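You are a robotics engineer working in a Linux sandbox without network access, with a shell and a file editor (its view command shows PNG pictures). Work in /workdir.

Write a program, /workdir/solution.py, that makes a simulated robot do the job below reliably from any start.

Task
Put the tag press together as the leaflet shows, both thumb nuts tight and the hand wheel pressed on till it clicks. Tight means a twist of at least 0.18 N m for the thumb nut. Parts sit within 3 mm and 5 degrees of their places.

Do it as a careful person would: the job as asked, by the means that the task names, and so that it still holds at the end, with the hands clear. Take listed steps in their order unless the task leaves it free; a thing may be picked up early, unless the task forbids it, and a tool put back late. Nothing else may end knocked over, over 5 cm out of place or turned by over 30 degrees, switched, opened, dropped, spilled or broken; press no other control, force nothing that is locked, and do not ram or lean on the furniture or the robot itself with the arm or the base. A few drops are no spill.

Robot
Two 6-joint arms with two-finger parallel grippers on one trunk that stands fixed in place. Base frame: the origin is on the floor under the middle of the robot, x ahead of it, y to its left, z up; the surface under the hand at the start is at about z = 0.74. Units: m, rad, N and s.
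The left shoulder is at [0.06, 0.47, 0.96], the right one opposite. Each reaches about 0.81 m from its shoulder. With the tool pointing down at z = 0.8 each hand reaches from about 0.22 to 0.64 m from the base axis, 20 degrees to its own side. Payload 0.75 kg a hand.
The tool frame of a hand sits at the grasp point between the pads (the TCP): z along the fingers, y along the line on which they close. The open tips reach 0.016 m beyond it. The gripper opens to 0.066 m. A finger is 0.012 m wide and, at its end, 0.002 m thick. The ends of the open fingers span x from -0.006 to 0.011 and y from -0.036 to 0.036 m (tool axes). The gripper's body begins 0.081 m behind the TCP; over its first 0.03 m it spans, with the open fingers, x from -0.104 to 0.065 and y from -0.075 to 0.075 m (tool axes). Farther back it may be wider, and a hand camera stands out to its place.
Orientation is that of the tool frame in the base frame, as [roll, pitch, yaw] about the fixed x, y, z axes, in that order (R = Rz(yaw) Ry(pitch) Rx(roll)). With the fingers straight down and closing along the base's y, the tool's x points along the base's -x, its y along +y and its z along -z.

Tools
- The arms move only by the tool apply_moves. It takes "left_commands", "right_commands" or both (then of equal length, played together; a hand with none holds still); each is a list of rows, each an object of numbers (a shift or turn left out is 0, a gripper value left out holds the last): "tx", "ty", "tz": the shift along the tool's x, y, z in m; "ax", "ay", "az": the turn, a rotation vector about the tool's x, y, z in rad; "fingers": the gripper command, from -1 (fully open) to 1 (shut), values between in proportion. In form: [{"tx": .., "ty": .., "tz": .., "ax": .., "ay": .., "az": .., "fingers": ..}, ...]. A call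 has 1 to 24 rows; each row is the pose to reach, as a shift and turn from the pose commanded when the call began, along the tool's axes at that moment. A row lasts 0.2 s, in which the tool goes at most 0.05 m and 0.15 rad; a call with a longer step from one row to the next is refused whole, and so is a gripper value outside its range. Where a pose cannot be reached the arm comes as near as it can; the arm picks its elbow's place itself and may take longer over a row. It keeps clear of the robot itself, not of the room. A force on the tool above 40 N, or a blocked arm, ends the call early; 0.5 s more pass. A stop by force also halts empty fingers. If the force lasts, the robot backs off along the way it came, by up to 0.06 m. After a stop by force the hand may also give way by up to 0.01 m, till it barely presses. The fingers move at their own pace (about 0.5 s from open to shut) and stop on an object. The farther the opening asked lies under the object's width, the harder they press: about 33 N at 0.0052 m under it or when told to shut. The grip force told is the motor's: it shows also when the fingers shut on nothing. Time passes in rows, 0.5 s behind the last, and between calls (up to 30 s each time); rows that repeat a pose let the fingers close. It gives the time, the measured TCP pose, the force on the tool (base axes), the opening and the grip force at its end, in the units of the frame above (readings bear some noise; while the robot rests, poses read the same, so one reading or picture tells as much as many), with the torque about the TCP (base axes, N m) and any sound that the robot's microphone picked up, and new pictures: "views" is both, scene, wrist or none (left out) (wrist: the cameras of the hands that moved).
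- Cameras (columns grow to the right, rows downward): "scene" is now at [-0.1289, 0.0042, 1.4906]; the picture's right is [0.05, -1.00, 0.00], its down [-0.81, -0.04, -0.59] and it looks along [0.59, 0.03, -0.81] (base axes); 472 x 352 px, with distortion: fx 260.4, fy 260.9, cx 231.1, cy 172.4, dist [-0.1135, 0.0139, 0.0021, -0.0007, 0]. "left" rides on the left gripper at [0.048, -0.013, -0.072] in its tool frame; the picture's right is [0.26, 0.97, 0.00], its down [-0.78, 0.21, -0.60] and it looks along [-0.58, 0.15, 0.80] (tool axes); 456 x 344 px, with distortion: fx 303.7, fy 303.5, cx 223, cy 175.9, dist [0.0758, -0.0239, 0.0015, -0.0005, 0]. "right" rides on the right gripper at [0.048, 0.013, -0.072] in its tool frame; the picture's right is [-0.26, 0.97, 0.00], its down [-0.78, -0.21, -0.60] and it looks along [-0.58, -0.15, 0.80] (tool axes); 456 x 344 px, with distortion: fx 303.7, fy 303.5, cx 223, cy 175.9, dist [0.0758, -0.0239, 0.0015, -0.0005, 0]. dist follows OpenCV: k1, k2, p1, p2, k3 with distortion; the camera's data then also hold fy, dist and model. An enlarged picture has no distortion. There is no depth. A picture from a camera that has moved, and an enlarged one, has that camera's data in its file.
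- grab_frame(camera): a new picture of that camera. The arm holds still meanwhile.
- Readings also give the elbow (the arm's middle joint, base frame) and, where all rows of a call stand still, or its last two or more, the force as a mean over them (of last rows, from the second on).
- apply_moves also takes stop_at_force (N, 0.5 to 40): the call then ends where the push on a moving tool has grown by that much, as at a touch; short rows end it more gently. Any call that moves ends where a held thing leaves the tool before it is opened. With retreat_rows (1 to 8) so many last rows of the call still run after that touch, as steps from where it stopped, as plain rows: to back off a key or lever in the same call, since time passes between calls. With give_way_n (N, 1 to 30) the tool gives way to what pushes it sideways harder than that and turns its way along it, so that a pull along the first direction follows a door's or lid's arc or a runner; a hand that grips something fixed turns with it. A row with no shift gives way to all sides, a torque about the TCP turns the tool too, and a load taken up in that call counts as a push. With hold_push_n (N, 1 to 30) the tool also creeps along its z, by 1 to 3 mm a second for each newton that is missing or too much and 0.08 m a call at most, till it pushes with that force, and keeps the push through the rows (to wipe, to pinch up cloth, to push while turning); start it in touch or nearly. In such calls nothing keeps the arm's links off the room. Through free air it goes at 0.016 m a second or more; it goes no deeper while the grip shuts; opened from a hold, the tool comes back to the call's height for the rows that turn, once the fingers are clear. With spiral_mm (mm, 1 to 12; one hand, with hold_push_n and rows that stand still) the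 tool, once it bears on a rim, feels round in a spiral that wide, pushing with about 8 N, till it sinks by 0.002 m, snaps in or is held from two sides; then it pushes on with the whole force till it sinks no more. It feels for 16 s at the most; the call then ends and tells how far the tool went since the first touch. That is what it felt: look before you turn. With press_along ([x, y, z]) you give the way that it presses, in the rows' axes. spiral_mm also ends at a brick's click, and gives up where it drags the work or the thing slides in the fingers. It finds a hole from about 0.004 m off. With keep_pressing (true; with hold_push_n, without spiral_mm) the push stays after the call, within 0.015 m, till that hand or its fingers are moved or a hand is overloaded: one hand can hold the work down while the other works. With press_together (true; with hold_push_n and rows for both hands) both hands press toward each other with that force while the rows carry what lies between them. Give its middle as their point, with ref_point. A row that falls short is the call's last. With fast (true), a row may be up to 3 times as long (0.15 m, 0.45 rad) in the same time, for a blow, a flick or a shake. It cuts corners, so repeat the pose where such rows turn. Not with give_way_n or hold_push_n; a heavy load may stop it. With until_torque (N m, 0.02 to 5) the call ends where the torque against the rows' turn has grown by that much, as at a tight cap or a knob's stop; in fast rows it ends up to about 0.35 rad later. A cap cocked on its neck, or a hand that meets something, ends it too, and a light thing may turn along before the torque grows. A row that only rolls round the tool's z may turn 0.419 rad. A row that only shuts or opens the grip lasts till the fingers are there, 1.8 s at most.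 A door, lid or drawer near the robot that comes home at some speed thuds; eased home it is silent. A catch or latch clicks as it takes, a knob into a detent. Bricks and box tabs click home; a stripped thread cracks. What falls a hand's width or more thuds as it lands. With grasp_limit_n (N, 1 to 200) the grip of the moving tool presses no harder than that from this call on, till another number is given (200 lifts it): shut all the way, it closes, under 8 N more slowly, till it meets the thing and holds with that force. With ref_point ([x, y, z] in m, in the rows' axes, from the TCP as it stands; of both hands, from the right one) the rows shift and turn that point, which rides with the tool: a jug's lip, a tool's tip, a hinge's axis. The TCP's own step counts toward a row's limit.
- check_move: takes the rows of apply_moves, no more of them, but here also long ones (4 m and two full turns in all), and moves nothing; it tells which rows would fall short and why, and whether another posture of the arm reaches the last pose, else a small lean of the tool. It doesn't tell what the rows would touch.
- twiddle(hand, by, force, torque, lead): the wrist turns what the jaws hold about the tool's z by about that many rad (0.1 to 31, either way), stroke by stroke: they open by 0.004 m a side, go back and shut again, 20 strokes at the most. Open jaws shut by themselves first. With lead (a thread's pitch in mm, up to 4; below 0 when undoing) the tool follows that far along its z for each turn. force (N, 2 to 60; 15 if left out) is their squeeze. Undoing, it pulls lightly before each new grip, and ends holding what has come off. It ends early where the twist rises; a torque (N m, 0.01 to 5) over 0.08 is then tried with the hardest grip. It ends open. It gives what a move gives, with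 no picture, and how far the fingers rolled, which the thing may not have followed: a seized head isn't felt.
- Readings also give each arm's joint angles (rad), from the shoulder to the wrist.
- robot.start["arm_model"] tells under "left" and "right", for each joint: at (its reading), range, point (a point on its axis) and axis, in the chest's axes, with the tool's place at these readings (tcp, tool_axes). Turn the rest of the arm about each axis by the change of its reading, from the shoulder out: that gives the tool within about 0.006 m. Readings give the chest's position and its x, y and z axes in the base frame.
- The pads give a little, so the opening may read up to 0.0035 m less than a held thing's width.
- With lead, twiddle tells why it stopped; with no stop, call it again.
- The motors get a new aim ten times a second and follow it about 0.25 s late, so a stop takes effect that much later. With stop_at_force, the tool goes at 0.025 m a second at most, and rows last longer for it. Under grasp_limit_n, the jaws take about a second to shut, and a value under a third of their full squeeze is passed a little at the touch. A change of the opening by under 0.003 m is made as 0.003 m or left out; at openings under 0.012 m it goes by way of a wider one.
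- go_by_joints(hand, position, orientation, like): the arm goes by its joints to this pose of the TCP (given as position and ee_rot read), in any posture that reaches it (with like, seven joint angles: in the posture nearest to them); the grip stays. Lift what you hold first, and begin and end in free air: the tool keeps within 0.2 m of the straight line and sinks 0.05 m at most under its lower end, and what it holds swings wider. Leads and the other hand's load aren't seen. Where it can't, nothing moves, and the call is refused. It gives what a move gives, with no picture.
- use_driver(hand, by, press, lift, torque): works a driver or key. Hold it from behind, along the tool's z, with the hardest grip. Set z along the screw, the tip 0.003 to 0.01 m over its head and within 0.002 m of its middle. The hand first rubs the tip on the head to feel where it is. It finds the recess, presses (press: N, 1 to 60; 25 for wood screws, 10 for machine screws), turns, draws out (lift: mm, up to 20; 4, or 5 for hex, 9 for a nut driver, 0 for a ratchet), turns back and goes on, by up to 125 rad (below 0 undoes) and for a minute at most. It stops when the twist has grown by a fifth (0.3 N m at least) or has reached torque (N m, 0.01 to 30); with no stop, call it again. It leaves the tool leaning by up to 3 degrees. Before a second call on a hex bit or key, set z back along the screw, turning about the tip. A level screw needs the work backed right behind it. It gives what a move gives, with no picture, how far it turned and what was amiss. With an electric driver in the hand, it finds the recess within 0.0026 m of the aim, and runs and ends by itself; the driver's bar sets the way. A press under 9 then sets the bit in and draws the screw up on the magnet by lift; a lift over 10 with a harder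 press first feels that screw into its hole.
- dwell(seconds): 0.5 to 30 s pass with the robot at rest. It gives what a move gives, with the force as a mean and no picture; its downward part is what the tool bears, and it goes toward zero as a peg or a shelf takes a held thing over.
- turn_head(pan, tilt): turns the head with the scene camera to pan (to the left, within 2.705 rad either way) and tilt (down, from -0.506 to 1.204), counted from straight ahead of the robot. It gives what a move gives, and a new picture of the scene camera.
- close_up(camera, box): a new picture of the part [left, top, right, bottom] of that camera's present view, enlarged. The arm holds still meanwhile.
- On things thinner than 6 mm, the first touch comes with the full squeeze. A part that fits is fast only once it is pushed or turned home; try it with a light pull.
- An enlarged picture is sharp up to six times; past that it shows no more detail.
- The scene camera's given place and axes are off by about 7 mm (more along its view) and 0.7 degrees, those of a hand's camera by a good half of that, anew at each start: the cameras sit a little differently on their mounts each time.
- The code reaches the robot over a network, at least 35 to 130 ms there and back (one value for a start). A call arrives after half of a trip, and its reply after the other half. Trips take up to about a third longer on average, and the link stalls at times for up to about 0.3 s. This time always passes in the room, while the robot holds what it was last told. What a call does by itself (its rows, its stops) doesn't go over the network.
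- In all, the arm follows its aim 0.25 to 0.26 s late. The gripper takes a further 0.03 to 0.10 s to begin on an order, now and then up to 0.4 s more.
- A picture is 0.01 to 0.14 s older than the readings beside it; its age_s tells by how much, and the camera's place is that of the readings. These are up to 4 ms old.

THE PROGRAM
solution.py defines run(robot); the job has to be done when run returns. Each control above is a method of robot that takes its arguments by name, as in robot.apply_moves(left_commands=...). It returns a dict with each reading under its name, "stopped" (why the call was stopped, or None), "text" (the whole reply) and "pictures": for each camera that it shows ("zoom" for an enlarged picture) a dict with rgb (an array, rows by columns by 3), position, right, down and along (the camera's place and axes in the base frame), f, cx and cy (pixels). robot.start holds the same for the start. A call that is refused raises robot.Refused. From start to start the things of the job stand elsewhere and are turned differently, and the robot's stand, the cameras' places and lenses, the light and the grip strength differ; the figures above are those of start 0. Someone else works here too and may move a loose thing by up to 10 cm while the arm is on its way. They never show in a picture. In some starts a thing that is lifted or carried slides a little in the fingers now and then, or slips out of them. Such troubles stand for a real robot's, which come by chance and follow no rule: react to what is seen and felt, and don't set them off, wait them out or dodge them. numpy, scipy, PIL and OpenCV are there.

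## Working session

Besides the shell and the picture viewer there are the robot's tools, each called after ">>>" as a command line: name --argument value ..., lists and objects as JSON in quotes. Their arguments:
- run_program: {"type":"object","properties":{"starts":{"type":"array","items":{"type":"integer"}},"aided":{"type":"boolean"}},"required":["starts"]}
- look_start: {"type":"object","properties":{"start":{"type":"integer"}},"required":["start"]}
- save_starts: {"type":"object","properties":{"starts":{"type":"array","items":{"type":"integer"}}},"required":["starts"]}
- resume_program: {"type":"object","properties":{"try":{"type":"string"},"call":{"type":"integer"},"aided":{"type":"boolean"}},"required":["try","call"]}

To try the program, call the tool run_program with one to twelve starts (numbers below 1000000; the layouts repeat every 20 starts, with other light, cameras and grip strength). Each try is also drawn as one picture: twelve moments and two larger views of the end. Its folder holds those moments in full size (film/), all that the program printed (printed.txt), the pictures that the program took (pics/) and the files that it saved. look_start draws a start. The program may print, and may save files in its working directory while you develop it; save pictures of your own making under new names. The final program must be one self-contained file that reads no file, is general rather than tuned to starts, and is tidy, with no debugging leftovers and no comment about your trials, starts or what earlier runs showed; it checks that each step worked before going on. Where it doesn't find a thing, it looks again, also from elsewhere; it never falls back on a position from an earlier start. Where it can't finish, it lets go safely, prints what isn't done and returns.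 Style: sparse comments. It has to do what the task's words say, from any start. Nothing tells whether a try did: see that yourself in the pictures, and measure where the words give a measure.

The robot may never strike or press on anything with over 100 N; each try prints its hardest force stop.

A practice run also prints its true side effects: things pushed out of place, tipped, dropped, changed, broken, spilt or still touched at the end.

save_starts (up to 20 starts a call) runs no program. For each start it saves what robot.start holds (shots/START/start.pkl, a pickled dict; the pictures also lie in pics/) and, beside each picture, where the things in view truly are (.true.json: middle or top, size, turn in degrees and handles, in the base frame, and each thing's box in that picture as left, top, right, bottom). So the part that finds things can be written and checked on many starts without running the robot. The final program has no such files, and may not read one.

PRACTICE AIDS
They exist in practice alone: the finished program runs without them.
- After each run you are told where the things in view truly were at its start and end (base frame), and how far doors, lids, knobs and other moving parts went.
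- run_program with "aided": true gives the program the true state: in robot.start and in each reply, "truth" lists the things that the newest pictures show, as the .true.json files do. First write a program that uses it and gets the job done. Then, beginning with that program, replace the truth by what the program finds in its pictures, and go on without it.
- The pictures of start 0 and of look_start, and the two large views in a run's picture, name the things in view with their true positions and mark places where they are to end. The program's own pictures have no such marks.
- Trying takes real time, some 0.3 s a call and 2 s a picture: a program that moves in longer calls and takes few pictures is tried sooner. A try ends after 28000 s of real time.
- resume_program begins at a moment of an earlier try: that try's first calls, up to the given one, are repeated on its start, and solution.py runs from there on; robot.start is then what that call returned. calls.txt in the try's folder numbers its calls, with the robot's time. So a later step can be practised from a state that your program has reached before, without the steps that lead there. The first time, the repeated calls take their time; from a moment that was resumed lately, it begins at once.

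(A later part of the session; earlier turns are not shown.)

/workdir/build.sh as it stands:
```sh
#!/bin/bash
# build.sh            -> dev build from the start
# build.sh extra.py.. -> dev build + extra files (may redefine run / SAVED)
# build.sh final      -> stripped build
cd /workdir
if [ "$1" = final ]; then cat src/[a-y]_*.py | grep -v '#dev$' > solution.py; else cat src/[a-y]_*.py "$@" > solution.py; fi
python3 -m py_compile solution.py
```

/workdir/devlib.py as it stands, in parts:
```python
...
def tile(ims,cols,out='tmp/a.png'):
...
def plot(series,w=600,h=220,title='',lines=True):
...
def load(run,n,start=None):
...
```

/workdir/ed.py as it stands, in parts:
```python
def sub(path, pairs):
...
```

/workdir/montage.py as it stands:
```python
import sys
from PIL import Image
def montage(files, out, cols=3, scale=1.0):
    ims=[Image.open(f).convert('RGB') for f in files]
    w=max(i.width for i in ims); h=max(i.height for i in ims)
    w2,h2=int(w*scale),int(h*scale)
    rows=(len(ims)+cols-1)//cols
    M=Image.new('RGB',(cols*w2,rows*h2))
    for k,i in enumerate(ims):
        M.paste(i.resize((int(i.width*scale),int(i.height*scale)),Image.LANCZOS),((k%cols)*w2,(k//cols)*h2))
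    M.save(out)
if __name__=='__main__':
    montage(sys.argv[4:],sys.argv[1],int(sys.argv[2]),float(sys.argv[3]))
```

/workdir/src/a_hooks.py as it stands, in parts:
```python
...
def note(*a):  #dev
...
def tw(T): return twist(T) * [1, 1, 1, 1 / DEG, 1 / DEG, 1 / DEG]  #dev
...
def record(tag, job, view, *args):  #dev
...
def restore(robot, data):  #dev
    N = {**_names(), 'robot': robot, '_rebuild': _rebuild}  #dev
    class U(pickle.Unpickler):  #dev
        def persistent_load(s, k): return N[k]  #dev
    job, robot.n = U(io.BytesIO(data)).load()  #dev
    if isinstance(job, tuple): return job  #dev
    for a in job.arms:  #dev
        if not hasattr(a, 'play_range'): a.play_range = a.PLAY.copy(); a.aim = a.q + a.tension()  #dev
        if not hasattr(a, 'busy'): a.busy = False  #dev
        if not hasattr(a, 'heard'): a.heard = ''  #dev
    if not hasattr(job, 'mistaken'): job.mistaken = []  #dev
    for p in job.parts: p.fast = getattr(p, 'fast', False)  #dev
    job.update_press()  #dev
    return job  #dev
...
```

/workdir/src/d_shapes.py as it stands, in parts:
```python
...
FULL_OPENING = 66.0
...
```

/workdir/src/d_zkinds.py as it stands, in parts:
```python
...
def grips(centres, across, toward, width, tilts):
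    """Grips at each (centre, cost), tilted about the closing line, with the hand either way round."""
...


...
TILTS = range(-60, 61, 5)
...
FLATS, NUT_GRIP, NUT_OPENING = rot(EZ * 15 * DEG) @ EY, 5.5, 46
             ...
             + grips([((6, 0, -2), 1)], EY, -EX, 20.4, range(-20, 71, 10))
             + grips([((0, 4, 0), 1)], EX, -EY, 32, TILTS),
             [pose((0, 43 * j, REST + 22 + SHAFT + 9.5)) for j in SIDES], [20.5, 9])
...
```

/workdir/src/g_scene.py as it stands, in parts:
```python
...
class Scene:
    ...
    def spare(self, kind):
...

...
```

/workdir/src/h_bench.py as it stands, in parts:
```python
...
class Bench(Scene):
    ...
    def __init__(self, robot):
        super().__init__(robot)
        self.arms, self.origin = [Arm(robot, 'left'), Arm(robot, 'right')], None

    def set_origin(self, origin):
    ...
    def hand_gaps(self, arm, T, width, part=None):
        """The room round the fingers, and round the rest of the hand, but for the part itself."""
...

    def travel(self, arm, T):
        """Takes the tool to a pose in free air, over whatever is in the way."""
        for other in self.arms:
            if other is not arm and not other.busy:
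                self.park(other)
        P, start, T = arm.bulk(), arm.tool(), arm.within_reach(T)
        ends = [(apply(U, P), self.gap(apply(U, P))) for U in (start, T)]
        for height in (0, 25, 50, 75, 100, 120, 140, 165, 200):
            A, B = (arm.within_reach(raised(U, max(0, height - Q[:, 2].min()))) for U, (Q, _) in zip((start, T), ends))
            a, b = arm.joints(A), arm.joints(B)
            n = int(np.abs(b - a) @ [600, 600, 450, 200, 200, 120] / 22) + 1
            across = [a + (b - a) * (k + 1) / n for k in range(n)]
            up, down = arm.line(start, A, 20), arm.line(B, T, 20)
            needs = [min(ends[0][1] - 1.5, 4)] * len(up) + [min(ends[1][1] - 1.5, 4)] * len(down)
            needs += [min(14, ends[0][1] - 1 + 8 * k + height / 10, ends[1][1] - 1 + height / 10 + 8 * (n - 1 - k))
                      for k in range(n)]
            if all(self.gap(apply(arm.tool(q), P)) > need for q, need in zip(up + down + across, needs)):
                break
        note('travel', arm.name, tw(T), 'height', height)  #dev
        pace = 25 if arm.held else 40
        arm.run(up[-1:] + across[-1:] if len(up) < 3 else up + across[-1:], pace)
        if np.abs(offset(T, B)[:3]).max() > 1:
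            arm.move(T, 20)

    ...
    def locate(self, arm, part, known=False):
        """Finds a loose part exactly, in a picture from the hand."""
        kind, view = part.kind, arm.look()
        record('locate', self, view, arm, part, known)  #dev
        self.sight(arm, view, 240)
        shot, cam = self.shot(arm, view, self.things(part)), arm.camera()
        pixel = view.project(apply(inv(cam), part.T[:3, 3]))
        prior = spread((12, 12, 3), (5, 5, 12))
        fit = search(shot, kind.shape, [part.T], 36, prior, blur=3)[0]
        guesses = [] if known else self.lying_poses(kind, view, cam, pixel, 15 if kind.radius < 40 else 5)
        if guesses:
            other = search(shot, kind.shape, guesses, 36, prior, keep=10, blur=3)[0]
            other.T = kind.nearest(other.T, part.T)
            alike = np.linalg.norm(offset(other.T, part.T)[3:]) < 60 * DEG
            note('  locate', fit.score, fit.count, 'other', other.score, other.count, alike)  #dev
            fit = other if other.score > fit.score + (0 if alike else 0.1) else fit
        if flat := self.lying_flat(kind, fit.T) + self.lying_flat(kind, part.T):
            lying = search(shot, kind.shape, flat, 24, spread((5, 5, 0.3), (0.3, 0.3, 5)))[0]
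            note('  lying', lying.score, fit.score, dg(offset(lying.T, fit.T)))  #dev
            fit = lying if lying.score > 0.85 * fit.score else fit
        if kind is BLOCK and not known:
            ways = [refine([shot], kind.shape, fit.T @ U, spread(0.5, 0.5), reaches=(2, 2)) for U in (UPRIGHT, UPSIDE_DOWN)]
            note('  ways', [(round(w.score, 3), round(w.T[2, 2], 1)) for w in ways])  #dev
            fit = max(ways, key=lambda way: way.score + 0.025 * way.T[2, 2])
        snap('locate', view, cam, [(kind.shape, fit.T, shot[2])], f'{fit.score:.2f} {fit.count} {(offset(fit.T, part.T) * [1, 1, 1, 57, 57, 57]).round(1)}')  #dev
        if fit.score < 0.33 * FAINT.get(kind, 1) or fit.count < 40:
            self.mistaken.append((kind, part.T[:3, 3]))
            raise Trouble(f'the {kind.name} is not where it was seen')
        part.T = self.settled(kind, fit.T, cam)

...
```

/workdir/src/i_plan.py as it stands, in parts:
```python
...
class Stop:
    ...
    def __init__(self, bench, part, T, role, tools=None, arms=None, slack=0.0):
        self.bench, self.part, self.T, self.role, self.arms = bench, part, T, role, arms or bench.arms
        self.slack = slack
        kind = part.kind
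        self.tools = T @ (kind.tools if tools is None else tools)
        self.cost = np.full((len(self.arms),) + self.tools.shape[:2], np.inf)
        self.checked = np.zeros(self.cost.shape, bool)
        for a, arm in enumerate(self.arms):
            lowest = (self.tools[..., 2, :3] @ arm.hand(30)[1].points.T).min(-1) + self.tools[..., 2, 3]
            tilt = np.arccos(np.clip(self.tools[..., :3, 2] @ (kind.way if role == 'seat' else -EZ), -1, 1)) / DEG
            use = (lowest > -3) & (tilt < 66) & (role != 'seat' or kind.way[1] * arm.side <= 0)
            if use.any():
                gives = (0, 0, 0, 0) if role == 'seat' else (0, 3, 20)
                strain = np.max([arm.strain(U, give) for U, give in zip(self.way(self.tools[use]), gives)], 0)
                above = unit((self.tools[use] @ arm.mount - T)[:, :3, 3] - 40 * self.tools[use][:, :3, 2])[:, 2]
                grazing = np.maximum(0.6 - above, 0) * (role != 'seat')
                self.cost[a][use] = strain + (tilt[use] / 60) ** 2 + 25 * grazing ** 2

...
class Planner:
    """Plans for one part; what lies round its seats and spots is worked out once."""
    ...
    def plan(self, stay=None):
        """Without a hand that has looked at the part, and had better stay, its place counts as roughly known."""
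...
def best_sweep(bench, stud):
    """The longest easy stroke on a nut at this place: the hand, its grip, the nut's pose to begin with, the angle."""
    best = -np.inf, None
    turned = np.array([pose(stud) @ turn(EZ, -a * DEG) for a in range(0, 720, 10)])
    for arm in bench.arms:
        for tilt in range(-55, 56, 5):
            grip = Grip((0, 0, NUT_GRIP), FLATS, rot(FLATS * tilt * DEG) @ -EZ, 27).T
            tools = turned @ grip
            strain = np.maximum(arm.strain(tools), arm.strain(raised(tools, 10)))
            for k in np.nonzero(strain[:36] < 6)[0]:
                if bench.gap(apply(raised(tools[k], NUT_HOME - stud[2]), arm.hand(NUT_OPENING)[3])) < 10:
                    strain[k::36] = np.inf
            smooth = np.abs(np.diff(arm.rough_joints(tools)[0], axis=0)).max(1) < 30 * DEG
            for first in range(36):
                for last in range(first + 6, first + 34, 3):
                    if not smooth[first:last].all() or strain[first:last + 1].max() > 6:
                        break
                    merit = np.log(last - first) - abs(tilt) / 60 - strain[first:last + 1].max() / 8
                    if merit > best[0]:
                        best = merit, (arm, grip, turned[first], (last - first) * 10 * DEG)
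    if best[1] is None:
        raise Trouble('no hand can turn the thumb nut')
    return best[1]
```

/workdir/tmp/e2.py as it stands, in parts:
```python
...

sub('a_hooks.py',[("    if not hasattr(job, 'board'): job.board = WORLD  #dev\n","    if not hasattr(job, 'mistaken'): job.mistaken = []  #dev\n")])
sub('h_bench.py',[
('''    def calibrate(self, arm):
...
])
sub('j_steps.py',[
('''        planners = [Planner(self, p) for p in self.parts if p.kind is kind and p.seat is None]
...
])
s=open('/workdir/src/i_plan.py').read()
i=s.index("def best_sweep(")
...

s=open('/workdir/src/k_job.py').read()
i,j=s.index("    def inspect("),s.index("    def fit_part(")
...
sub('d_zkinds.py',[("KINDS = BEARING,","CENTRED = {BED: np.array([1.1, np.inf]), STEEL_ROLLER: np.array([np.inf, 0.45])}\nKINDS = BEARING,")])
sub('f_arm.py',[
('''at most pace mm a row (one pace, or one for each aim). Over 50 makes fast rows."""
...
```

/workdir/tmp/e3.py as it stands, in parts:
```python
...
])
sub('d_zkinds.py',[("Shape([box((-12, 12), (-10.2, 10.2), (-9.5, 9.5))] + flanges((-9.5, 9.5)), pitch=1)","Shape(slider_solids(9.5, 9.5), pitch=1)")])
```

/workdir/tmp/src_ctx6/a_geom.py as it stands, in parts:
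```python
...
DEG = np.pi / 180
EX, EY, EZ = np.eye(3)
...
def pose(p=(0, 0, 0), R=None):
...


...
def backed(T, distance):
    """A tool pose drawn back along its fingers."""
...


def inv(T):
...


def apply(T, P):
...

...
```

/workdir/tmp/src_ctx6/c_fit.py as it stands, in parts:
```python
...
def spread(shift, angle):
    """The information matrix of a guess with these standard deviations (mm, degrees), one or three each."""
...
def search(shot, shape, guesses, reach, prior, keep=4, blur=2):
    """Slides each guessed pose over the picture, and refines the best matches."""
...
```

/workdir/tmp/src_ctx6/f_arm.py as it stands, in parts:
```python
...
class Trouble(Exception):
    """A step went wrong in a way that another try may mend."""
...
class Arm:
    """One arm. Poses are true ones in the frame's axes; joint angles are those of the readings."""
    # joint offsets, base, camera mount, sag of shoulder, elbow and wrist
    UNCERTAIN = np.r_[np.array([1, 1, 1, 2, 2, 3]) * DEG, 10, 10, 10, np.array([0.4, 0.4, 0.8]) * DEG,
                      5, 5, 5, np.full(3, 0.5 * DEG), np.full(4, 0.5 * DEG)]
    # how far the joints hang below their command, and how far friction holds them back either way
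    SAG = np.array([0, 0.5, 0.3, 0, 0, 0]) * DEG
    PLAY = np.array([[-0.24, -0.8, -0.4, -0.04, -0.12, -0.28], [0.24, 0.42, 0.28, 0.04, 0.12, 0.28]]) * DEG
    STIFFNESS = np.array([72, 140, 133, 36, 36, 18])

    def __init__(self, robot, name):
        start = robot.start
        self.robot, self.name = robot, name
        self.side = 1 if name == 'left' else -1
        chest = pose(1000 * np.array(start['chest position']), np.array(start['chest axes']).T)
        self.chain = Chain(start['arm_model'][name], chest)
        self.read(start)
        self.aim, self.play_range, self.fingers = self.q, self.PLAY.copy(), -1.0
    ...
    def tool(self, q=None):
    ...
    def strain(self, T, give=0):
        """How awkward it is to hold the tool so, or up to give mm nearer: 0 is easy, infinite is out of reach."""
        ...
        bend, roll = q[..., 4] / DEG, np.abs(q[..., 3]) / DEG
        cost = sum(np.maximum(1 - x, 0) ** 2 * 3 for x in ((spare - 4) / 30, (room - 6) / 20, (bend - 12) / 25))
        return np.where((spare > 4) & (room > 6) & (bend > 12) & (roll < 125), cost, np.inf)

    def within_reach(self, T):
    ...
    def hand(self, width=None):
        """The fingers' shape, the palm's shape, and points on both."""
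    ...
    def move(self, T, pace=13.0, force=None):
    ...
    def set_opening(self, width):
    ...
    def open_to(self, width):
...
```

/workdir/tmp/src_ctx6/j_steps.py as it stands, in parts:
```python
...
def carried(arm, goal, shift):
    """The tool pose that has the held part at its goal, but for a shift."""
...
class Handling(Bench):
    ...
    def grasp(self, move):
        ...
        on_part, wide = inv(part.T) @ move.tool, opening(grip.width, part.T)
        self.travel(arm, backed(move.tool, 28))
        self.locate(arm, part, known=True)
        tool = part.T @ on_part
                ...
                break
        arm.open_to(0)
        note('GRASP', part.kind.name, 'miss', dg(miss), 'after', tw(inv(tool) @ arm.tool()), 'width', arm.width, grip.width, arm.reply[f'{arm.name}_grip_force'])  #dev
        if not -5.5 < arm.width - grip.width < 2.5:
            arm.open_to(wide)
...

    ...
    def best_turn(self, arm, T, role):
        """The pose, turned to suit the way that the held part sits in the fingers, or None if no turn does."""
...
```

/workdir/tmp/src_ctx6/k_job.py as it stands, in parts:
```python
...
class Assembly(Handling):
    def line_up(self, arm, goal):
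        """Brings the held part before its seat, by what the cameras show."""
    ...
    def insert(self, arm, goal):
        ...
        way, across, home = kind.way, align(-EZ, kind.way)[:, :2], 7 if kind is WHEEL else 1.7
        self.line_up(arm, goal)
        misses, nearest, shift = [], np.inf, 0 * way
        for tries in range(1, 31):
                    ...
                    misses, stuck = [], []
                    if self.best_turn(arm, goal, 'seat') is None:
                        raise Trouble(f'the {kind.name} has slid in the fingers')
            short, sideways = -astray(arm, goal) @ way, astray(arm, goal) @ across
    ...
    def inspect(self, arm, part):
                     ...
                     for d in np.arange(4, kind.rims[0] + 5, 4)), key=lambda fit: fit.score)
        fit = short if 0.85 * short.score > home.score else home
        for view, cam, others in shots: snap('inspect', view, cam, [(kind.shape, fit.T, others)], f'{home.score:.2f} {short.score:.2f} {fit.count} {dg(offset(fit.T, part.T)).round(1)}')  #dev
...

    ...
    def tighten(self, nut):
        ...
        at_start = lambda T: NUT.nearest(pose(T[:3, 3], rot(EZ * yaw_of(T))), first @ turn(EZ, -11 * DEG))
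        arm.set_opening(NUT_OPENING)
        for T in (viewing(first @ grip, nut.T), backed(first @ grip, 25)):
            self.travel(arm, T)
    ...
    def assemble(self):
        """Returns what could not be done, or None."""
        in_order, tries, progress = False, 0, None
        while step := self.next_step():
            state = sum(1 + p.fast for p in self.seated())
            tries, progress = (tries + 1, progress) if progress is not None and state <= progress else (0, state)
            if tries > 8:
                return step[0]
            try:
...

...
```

View /workdir/tmp/a.png

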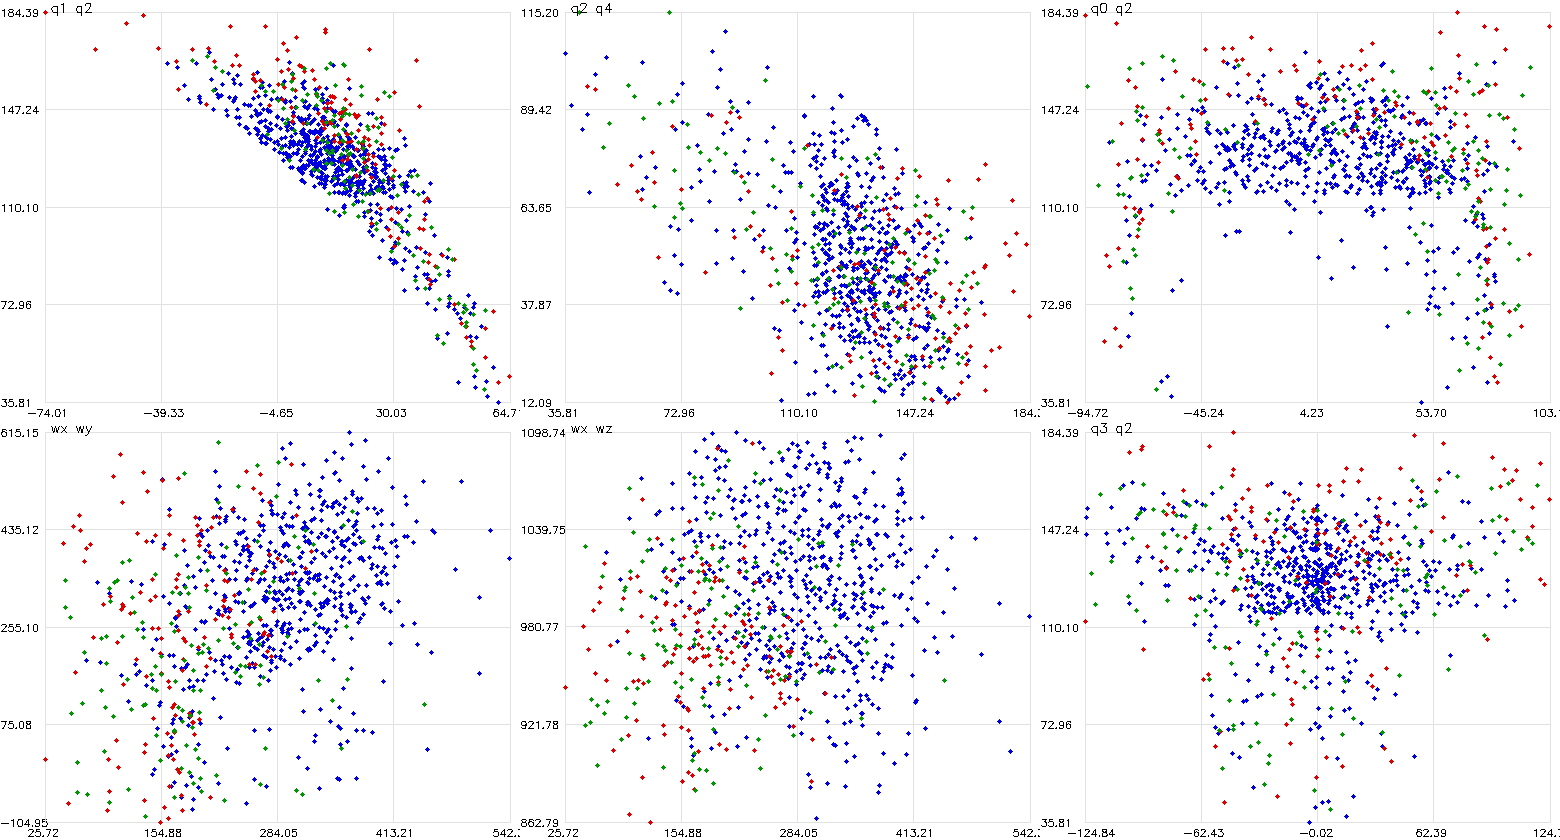

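```bash
cd /workdir && cat > t_body.py <<'E'
from devlib import *
import collections,re
out=pickle.load(open('runs/029_start33/log.pkl','rb'))
st=pickle.load(open('shots/13/start.pkl','rb'))
class R: start=st
arms={n:Arm(R,n) for n in('left','right')}
S=[];Y=[];Q=[];D=[];TT=[]
for name,T,q,t in out:
    y=0 if t=='every row is in reach' else 1 if "robot's body" in t else 2
    if y==2: continue
    a=arms[name]; P=apply(T,np.vstack([a.hand(66)[1].points,a.hand(66)[0].points[::4]]))*[1,a.side,1]
    S.append(P); Y.append(y); Q.append(q); TT.append((a,T)); m=re.search(r'short by ([\d.]+) m',t); D.append(float(m.group(1)) if m else 0)
S=np.array(S);Y=np.array(Y);Q=np.array(Q);D=np.array(D)*1000
if __name__=='__main__':
  def dist(x):
    d=np.stack([S[...,0]-x[0],np.abs(S[...,1])-x[1],S[...,2]-x[2]],-1)
    return (np.linalg.norm(np.maximum(d,0),axis=-1)+np.minimum(d.max(-1),0)).min(1)-x[3]
  from scipy.optimize import minimize
  for x0 in ([100,500,900,30],[100,300,1000,30],[150,600,800,30]):
    r=minimize(lambda x:np.log1p(np.exp((2*Y-1)*dist(x)/8)).sum(),x0,method='Nelder-Mead'); d=dist(r.x); print(r.x,r.fun,((d<0)!=Y).sum())
  k=S[...,0].argmin(1); Pm=S[np.arange(len(S)),k]
  tile([plot([(Pm[Y==c,i],Pm[Y==c,j],0) for c in (0,1)],700,500) for i,j in ((0,1),(0,2))]+[plot([(d[Y==c],D[Y==c]+np.random.rand((Y==c).sum())*20*(1-c),0) for c in (0,1)],700,500),plot([(d[Y==c],Q[Y==c,2]/DEG,0) for c in (0,1)],700,500)],2)
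E
python3 t_body.py
```

```text
[  25.4  1068.65  730.33  171.71] 103.90933122320143 39
[ 25.4  566.98 730.33 171.71] 103.90933122320139 39
[  25.4  3018.75  730.33  171.71] 103.9093312232014 39
```

View /workdir/tmp/a.png

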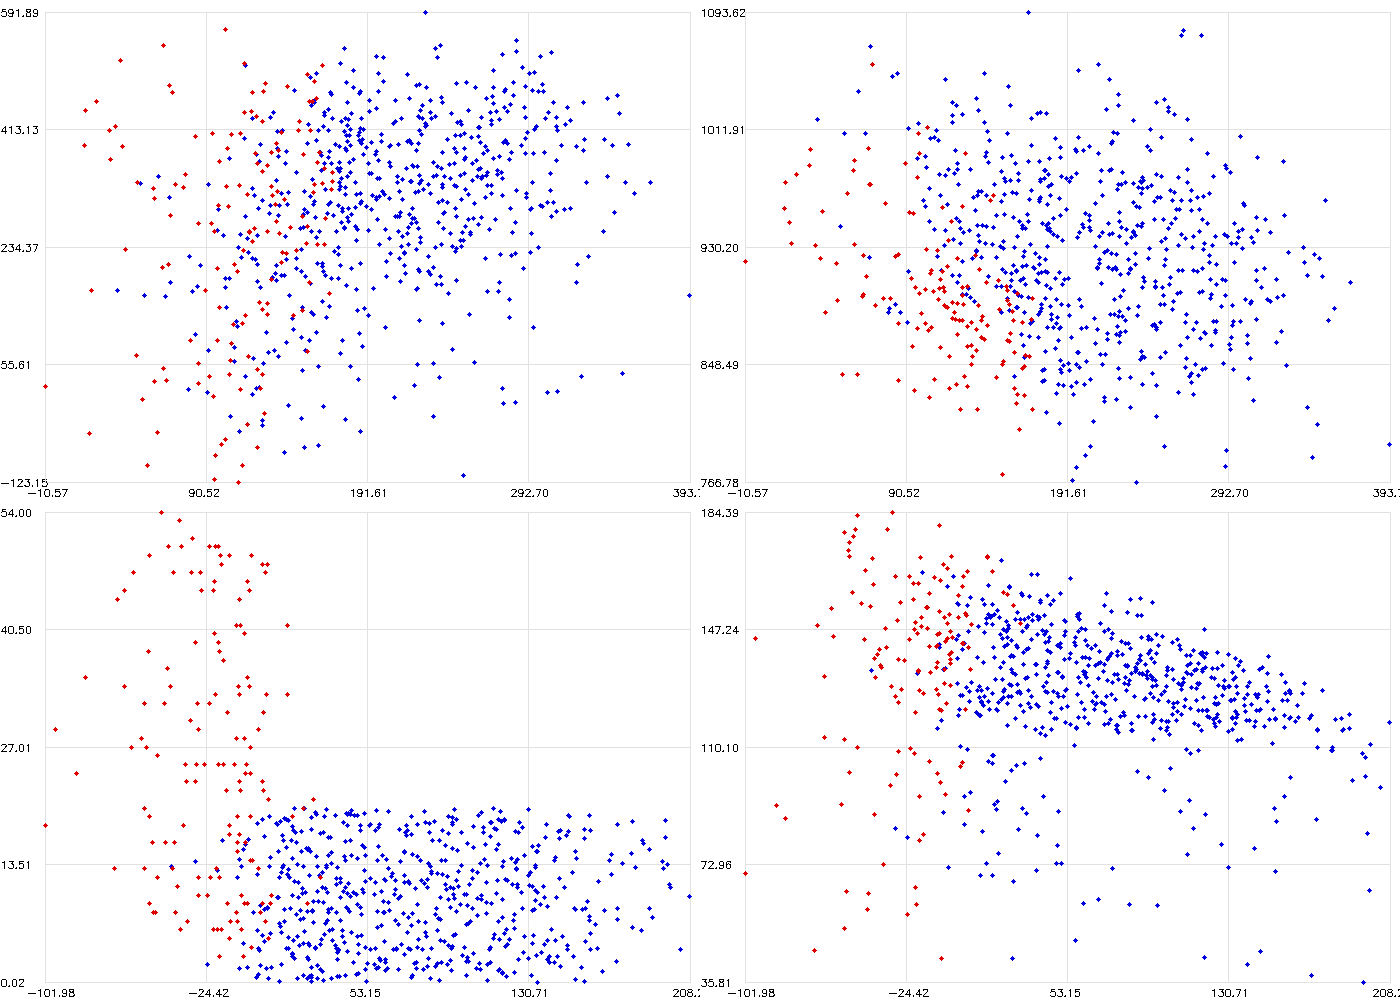

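```bash
cd /workdir && awk '/CHECKPOINT 277/,/CHECKPOINT 377/' runs/028_start36/notes.txt | grep -E "inspect|locate\]|hold\]|home|NOT|feed -2.5|sight\]" | sed -E 's/ +/ /g' | cut -c1-130; python3 montage.py tmp/a.png 3 0.75 $(ls runs/028_start36/s*inspect* | tail -12 | head -6)
```

```text
 [s098_locate] 0.67 233 [-0.9 1.2 0.8 -0.1 1.2 -0.8]
 [s099_locate] 0.59 227 [-0.3 -0.7 -0.4 -0.2 -0.1 -0.4]
 [s100_hold] 0.62 0.63 137 [-0.8 -0.1 1. 0.8 -0.5 -0.5]
 [s101_sight] 0.41 361 [-0.3 0.9 -0.5 0.3 0.2 0.2]
 [s102_hold] 0.72 0.72 139 [ 0.4 0. -0.9 -0. -0.7 0.3]
 [s103_sight] 0.45 290 [ 0.1 0.5 -0.7 0.2 0.1 0.1]
 feed -2.50 False [ 0.27 0.42 0.55 1.66 -0.1 -0.01] [4.55 6.19 5.61]
 feed -2.50 True [ 0.29 0.83 0.32 1.49 0.18 -0.13] [-13.35 -21.11 6.43]
 [s104_hold] 0.50 0.61 139 [ 0. 0.2 -0.6 0. -0.9 -0.1]
 [s105_sight] 0.45 253 [-0.3 0.5 -0.2 0.1 -0.1 0.1]
 home 1 0.94 [0.6 0.33] aimed [0. 0.]
 [s106_sight] 0.46 458 [ 0.2 0. -0.1 0.2 0.2 -0. ]
 [s107_inspect] 0.60 0.71 200 [ 0.9 -0.4 2.8 0.8 -0.5 0.1]
 [s108_inspect] 0.60 0.71 200 [ 0.9 -0.4 2.8 0.8 -0.5 0.1]
NOT SEATED
 [s109_sight] 0.46 668 [-0.5 0.2 0.2 0.2 0.1 -0.1]
 [s110_locate] 0.66 145 [-0.4 -0.3 -0.4 -0.5 3.5 0.9]
 [s111_sight] 0.46 460 [ 0.4 0.2 -0.2 0.1 -0.1 0.1]
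 [s112_locate] 0.80 131 [-0.2 0.1 0.3 -1.3 0.2 -0.7]
 [s113_hold] 0.65 0.66 141 [-0.5 -0. 1.8 0.6 2.4 0.2]
 [s114_sight] 0.44 381 [-0.2 -0.1 -0. 0. 0.1 0.1]
 [s115_hold] 0.63 0.63 144 [-0.1 -0. 0.1 0.2 -0.1 0. ]
 [s116_sight] 0.48 302 [ 0.2 0.4 -0.6 0.1 -0. 0. ]
 feed -2.50 False [ 0.33 0.08 1.33 1.68 -0.19 -0.07] [2.05 2.68 7.22]
 feed -2.50 True [ 0.37 0.95 0.7 1.69 -0.03 -0.26] [ -5.6 -11.41 8.19]
 [s117_hold] 0.48 0.59 141 [-0.1 0.1 -0.4 -0.1 -1. -0.3]
 [s118_sight] 0.43 258 [-0.5 0.3 -0. -0.1 -0.1 -0.1]
 home 1 1.00 [0.59 0.41] aimed [0. 0.]
 [s119_sight] 0.43 473 [ 0.1 -0.8 -0.5 -0.2 0.1 -0.1]
 [s120_inspect] 0.56 0.73 177 [ 0.8 0.1 3.2 0.5 -0.2 0.1]
 [s121_inspect] 0.56 0.73 177 [ 0.8 0.1 3.2 0.5 -0.2 0.1]
NOT SEATED
 [s122_sight] 0.46 679 [0.2 0.7 0.3 0.3 0.1 0.1]
 [s123_locate] 0.43 170 [ 1.4 -1.6 2. -3. -3. 5.5]
 [s124_sight] 0.43 487 [-0.3 0. 0.2 0. 0.1 0. ]
 [s125_locate] 0.81 133 [-1.8 1.2 -2. -0.1 5.1 -5.6]
 [s126_hold] 0.64 0.65 143 [-0.3 0. 2.4 0.3 0.4 0.1]
 [s127_sight] 0.43 353 [-0. -0. 0.2 -0.1 0.1 0. ]
 [s128_hold] 0.57 0.57 139 [-0.1 0.1 0.1 -0.2 0.3 -0.1]
 [s129_sight] 0.40 322 [-0.1 -0.3 -0.7 0. 0. -0.2]
 feed -2.50 False [ 0.43 -0.49 0.67 1.49 0.01 0.1 ] [ -7.52 -10.03 2.79]
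 feed -2.50 True [ 0.57 0.77 -0.23 1.66 -0.11 0.02] [ -7.93 -14.3 8.65]
 [s130_hold] 0.51 0.61 138 [-0.1 -0.1 -0.6 0.3 -1.7 0. ]
 [s131_sight] 0.42 247 [-0.1 -0.2 -0.6 -0.3 -0.3 -0. ]
 home 1 0.30 [0.33 0.9 ] aimed [0. 0.]
 [s132_sight] 0.40 420 [ 0. -0.8 -0.7 -0.3 -0. -0.2]
 [s133_inspect] 0.60 0.68 169 [ 0.2 0.1 0. -0.3 0.2 0.2]
 [s134_inspect] 0.60 0.68 169 [ 0.2 0.1 0. -0.3 0.2 0.2]
```

View /workdir/tmp/a.png

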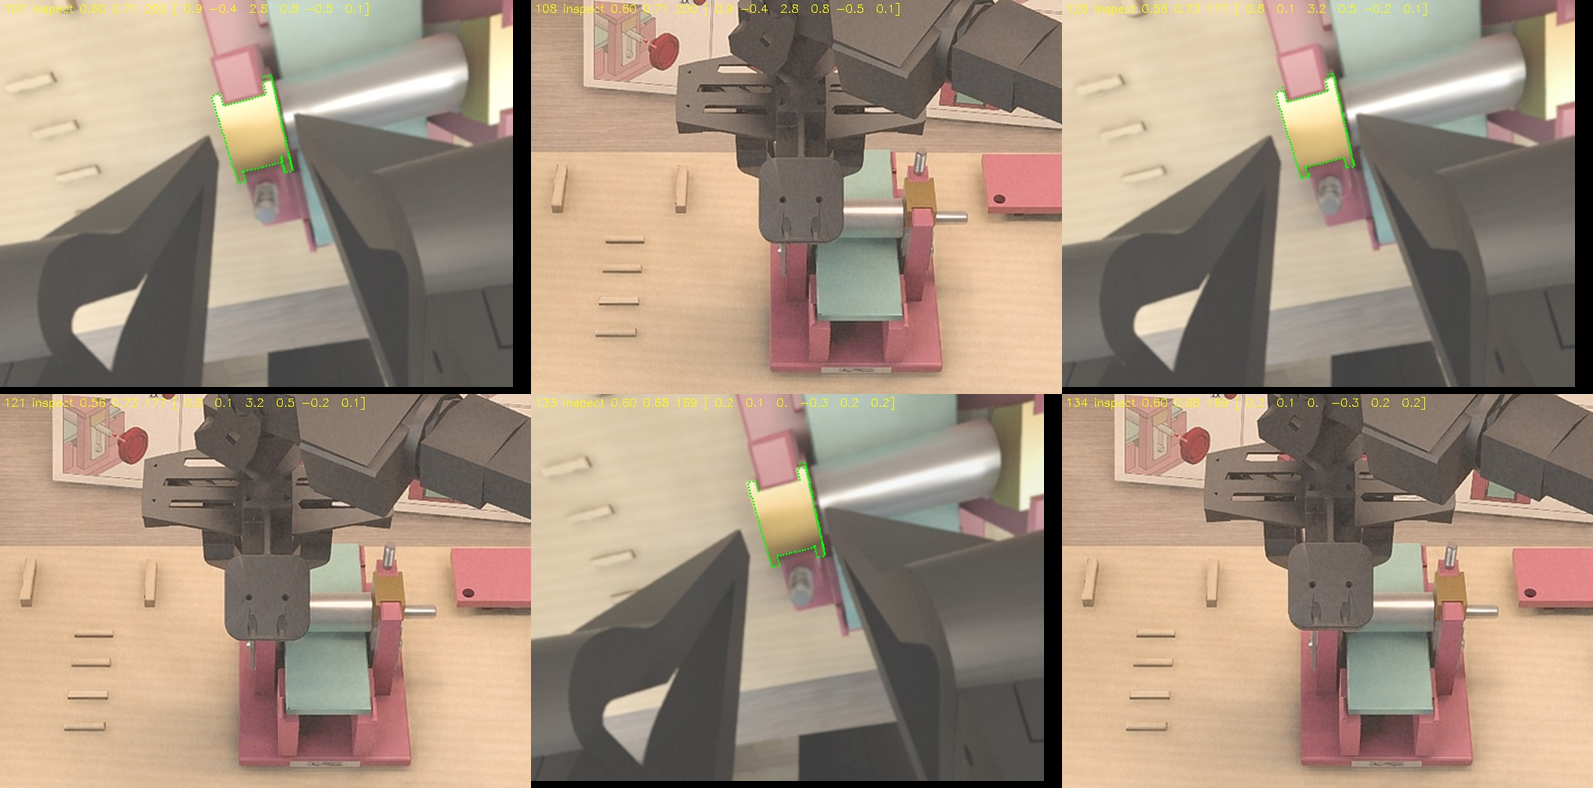

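```bash
cd /workdir && python3 - <<'E'
from ed import sub
sub('f_arm.py',[
("""        cost = sum(np.maximum(1 - x, 0) ** 2 * 3 for x in ((spare - 4) / 30, (room - 6) / 20, (bend - 12) / 25))
        return np.where((spare > 4) & (room > 6) & (bend > 12) & (roll < 125), cost, np.inf)
""","""        margins = np.array([(spare - 4) / 30, (room - 6) / 20, (bend - 12) / 25, (self.trunk_gap(T) + give) / 30])
        return np.where((margins > 0).all(0) & (roll < 125), 3 * (np.maximum(1 - margins, 0) ** 2).sum(0), np.inf)

    def trunk_gap(self, T):
        \"\"\"How far the hand stays from the space round the robot's own trunk.\"\"\"
        rows = (inv(self.origin @ pose(self.chain.shoulder + self.TRUNK)) @ T)[..., [0, 2], :]
        beyond = np.maximum(rows[..., :3] @ self.hand(FULL_OPENING)[1].points.T + rows[..., 3:], 0)
        return np.linalg.norm(beyond, axis=-2).min(-1) - self.TRUNK_RADIUS
"""),
("    STIFFNESS = np.array([72, 140, 133, 36, 36, 18])\n","    STIFFNESS = np.array([72, 140, 133, 36, 36, 18])\n    TRUNK, TRUNK_RADIUS = np.array([-35, 0, -230]), 184\n"),
])
sub('h_bench.py',[
("spread((5, 5, 0.3), (0.3, 0.3, 5))","spread((5, 5, 0.8), (0.5, 0.5, 5))"),
("""self.arms, self.origin = [Arm(robot, 'left'), Arm(robot, 'right')], None
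""","""self.arms, self.origin, self.tried = [Arm(robot, 'left'), Arm(robot, 'right')], None, []
"""),
("""    def travel(self, arm, T):""","""    def misgiving(self, arm, tools):
        \"\"\"A cost for tool poses like those that were tried in vain for the present step.\"\"\"
        return sum((3 * np.exp(-(((tools - T)[..., :3, :] / [0.3, 0.3, 0.3, 20]) ** 2).sum((-1, -2)))
                    for other, T in self.tried if other is arm), np.zeros(tools.shape[:-2]))

    def travel(self, arm, T):"""),
])
sub('i_plan.py',[
("self.cost[a][use] = strain + (tilt[use] / 60) ** 2 + 25 * grazing ** 2","self.cost[a][use] = strain + (tilt[use] / 60) ** 2 + 25 * grazing ** 2 + bench.misgiving(arm, self.tools[use])"),
("""            smooth = np.abs(""","""            doubt = bench.misgiving(arm, tools)
            smooth = np.abs("""),
("- strain[first:last + 1].max() / 8\n","- (strain[first:last + 1].max() + doubt[first]) / 8\n"),
])
sub('j_steps.py',[
("""        self.travel(arm, backed(move.tool, 28))
""","""        self.tried.append((arm, move.tool))
        self.travel(arm, backed(move.tool, 28))
"""),
("""                break
        arm.open_to(0)
        note('GRASP'""","""                break
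        if np.linalg.norm(miss[:3]) > 7:
            raise Trouble(f'the {arm.name} hand did not get to the {part.kind.name}')
        arm.open_to(0)
        note('GRASP'"""),
])
sub('k_job.py',[
("""                    if self.best_turn(arm, goal, 'seat') is None:
                        raise""","""                    T = carried(arm, goal, 0 * way)
                    if min(self.hand_gaps(arm, T, arm.width)) < -1 or not np.isfinite(arm.strain(T, 3)):
                        raise"""),
("""        self.line_up(arm, goal)
        misses, nearest""","""        self.tried.append((arm, carried(arm, goal, 0 * way)))
        self.line_up(arm, goal)
        misses, nearest"""),
("fit = short if 0.85 * short.score > home.score else home","fit = short if 0.85 * short.score > home.score and (part.T - short.T)[:3, 3] @ kind.way > 4.2 else home"),
("""        arm.set_opening(NUT_OPENING)
""","""        self.tried.append((arm, first @ grip))
        arm.set_opening(NUT_OPENING)
"""),
("""        in_order, tries, progress = False, 0, None
""","""        in_order, tries, progress = False, 0, -1
"""),
("""            tries, progress = (tries + 1, progress) if progress is not None and state <= progress else (0, state)
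            if tries > 8:
""","""            tries += 1
            if state > progress:
                tries, progress, self.tried = 0, state, []
            if tries > 12:
"""),
])
sub('a_hooks.py',[("    if not hasattr(job, 'mistaken')","    if not hasattr(job, 'tried'): job.tried = []  #dev\n    if not hasattr(job, 'mistaken')")])
E
cat > t_ck.py <<'E'
from devlib import *
import os; os.chdir('tmp/w')
j=load(sys.argv[1],int(sys.argv[2])); kind=globals()[sys.argv[3]]; p=j.spare(kind)[0]
for hop in range(5):
    t=time.time(); m=Planner(j,p).plan()
    if not m: print('none'); break
    print(m.arm.name,round(m.cost,1),m.hops,m.to.role,tw(m.to.T),'tilt',round(np.arccos(-m.tool[2,2])/DEG),'trunk',m.arm.trunk_gap(m.tool).round(),f'{time.time()-t:.0f}s')
    p.T=m.to.T
    if m.to.role=='seat': break
E
python3 t_ck.py 028_start33 453 BLOCK; (python3 t_gap.py 5 4 10 > tmp/g1.txt &  python3 t_gap.py 19 15 17 > tmp/g2.txt; wait); cat tmp/g1.txt tmp/g2.txt
```

```text
right 18.4 3 spot [-122.   -160.     10.2    87.75   23.51   23.51] tilt 12 trunk 54.0 26s
right 14.9 2 spot [ -15.  -200.     9.5    0.     0.     0. ] tilt 40 trunk 97.0 18s
right 4.5 1 seat [ 0.  43.  89.5  0.   0.   0. ] tilt 10 trunk 199.0 3s
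start 5 [400.  40.] forke [l c3 0>0 e64/65 f3.2] forke [l c3 10>10 e74/81 f3.2] black [l c4 0>20 e62/66 f3.9] bed [l c7 0>0 e55/48 f1.8] steel [l c3 0>0 e62/66 f8.5] brass [r c4 5>5 e69/72 f3.0] brass [l c7 20>20 e44/47 f2.6] bridg [r c5 15>15 e78/84 f8.9] thumb [r c3 10>10 e53/58 f6.7] thumb [l c3 5>5 e58/62 f6.9] hand [r c3 0>90 e62/66 f20.0] 83s
start 4 [450.  40.] forke [l c3 0>0 e64/65 f3.2] forke [l c3 20>20 e83/84 f3.2] black [l c3 0>20 e62/66 f3.9] bed [l c7 0>0 e55/48 f1.8] steel [l c3 0>10 e62/66 f5.4] brass [r c5 20>20 e83/85 f2.6] brass [r c6 0>0 e63/67 f5.5] [l c4 0>0 e64/68 f3.3] bridg [r c6 30>30 e84/81 f11.6] thumb [r c3 20>20 e43/49 f6.1] thumb [r c3 30>30 e85/81 f5.9] hand [r c3 0>90 e62/67 f20.0] 73s
start 10 [450.  40.] forke [l c3 0>0 e65/66 f3.2] forke [l c3 25>25 e86/82 f3.2] black [l c4 0>20 e63/67 f3.9] bed [l c7 0>0 e55/49 f1.8] steel [l c3 0>10 e63/67 f5.4] brass [l c4 0>0 e64/69 f3.3] brass [r c5 20>20 e82/84 f2.6] bridg [r c6 25>25 e85/84 f13.4] thumb [r c3 15>15 e48/53 f6.3] thumb [r c3 30>30 e33/38 f6.0] hand [r c3 0>90 e62/66 f20.0] 67s
start 19 [400. -10.] forke [l c3 0>0 e65/65 f3.2] forke [l c4 30>30 e83/78 f3.2] black [l c4 0>20 e63/67 f3.9] bed [l c7 0>0 e55/48 f1.8] steel [l c3 0>10 e63/67 f5.4] brass [r c4 0>0 e63/68 f3.3] brass [r c5 25>25 e85/83 f2.4] bridg [r c4 5>5 e68/72 f14.2] thumb [r c3 0>0 e63/67 f6.9] thumb [l c3 5>5 e68/72 f6.8] hand [r c3 0>90 e62/66 f20.0] 79s
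start 15 [450.  40.] forke [l c3 0>0 e64/65 f3.2] forke [l c3 25>25 e85/82 f3.2] black [l c3 0>20 e62/67 f3.9] bed [l c7 0>0 e55/48 f1.8] steel [l c3 0>10 e62/67 f5.4] brass [l c4 0>0 e64/68 f3.3] brass [r c5 20>20 e83/84 f2.6] bridg [r c6 30>30 e84/81 f11.6] thumb [r c3 20>20 e43/49 f6.1] thumb [r c3 30>30 e33/39 f6.0] hand [r c3 0>90 e62/67 f20.0] 59s
start 17 [500. -60.] forke [r c4 20>20 e83/84 f3.2] forke [l c4 40>40 e74/70 f3.5] black [l c6 0>10 e63/68 f4.7] [r c3 10>10 e59/62 f6.2] bed [l c11 45>45 e68/55 f1.3] steel [l c7 35>40 e82/84 f1.2] brass [r c4 5>5 e59/63 f3.0] brass [r c5 20>20 e82/84 f2.6] bridg [r c5 15>15 e77/80 f14.6] thumb [r c3 10>10 e53/58 f6.7] thumb [r c3 10>45 e67/71 f6.2] hand [r c3 0>90 e62/66 f20.0] 86s
```

```bash
cd /workdir && python3 - <<'E'
from ed import sub
sub('d_zkinds.py',[("grips([((0, 4, 0), 1)], EX, -EY, 32, TILTS),","grips([((0, 3, 3.5), 1), ((0, 3, -3.5), 1)], EX, -EY, 32, range(-55, 56, 10)),")])
E
python3 t_ck.py 028_start33 453 BLOCK; ./build.sh
cat > sum.sh <<'E'
#!/bin/bash
# sum.sh RUNPREFIX : one line per step
for d in /workdir/runs/$1*; do echo "## $(basename $d)"; python3 - $d/notes.txt <<'P'
import sys,re
out='';t0=0;n=0;line=''
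for l in open(sys.argv[1]):
    w=l.split()
    if not w: continue
    if w[0]=='CHECKPOINT':
        t=float(w[3])
        if line: out+=f'{n}:{line} {t-t0:.0f}s'+('\n' if '!' in line else ' | ')
        t0=t;n=w[1];line=''
    elif w[0]=='PLAN':
        m=re.match(r'PLAN (.*) (left|right) (\S+) (\d) (\w+)',l); line+=f' {m[1].split()[0 if "roller" in m[1] else -1]} {m[2][0]}{float(m[3]):.0f}'+('' if m[5]=='seat' else '>spot')
    elif w[0]=='home': line=re.sub(r' h\d+$','',line)+f' h{w[1]}'
    elif w[0]=='TROUBLE': line+=' !'+l[8:90].strip()
    elif l.startswith('NOT SEATED'): line+=' !NOTSEATED'
    elif w[0]=='SWEEP': line+=f' sweep {w[1][0]}{float(w[2]):.0f}'
    elif w[0]=='NUT': line+=f' {w[1]} z{l.split("[")[1].split()[2]}'
    elif 'heard' in l and 'said' in l: line+=' '+re.search(r'heard: [^\']*',l)[0][:30]
print(out)
P
done
E
chmod +x sum.sh; ./sum.sh 028_start36
```

```text
right 13.9 3 spot [-122.  -160.    10.2   90.     0.     0. ] tilt 7 trunk 42.0 14s
right 10.3 2 spot [ -15.  -200.     9.5    0.     0.     0. ] tilt 45 trunk 56.0 8s
right 4.5 1 seat [ 0.  43.  89.5  0.   0.   0. ] tilt 10 trunk 199.0 3s
## 028_start36
9: bearing r3 h1 97s | 58: bearing l4 h2 100s | 115: black l7>spot 65s | 137: black r4 h2 77s | 180: plate l10 h1 59s | 214: steel l4 h1 55s | 244: block r4 h1 65s | 277: block r5 h1 !NOTSEATED 55s
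311: block r5 h1 !NOTSEATED 55s
344: block r5 h1 54s | 377: bridge r4 h1 58s | 408: nut r2 !the thumb nut is not where it was seen 26s
423: nut r3 h2 50s | 456: sweep r300 True z115.69 198s | 530: nut r6 nut r5 h2 60s | 569: sweep r300 True z115.63 221s | 664: wheel r2 h1 heard: snap 77s | 
```

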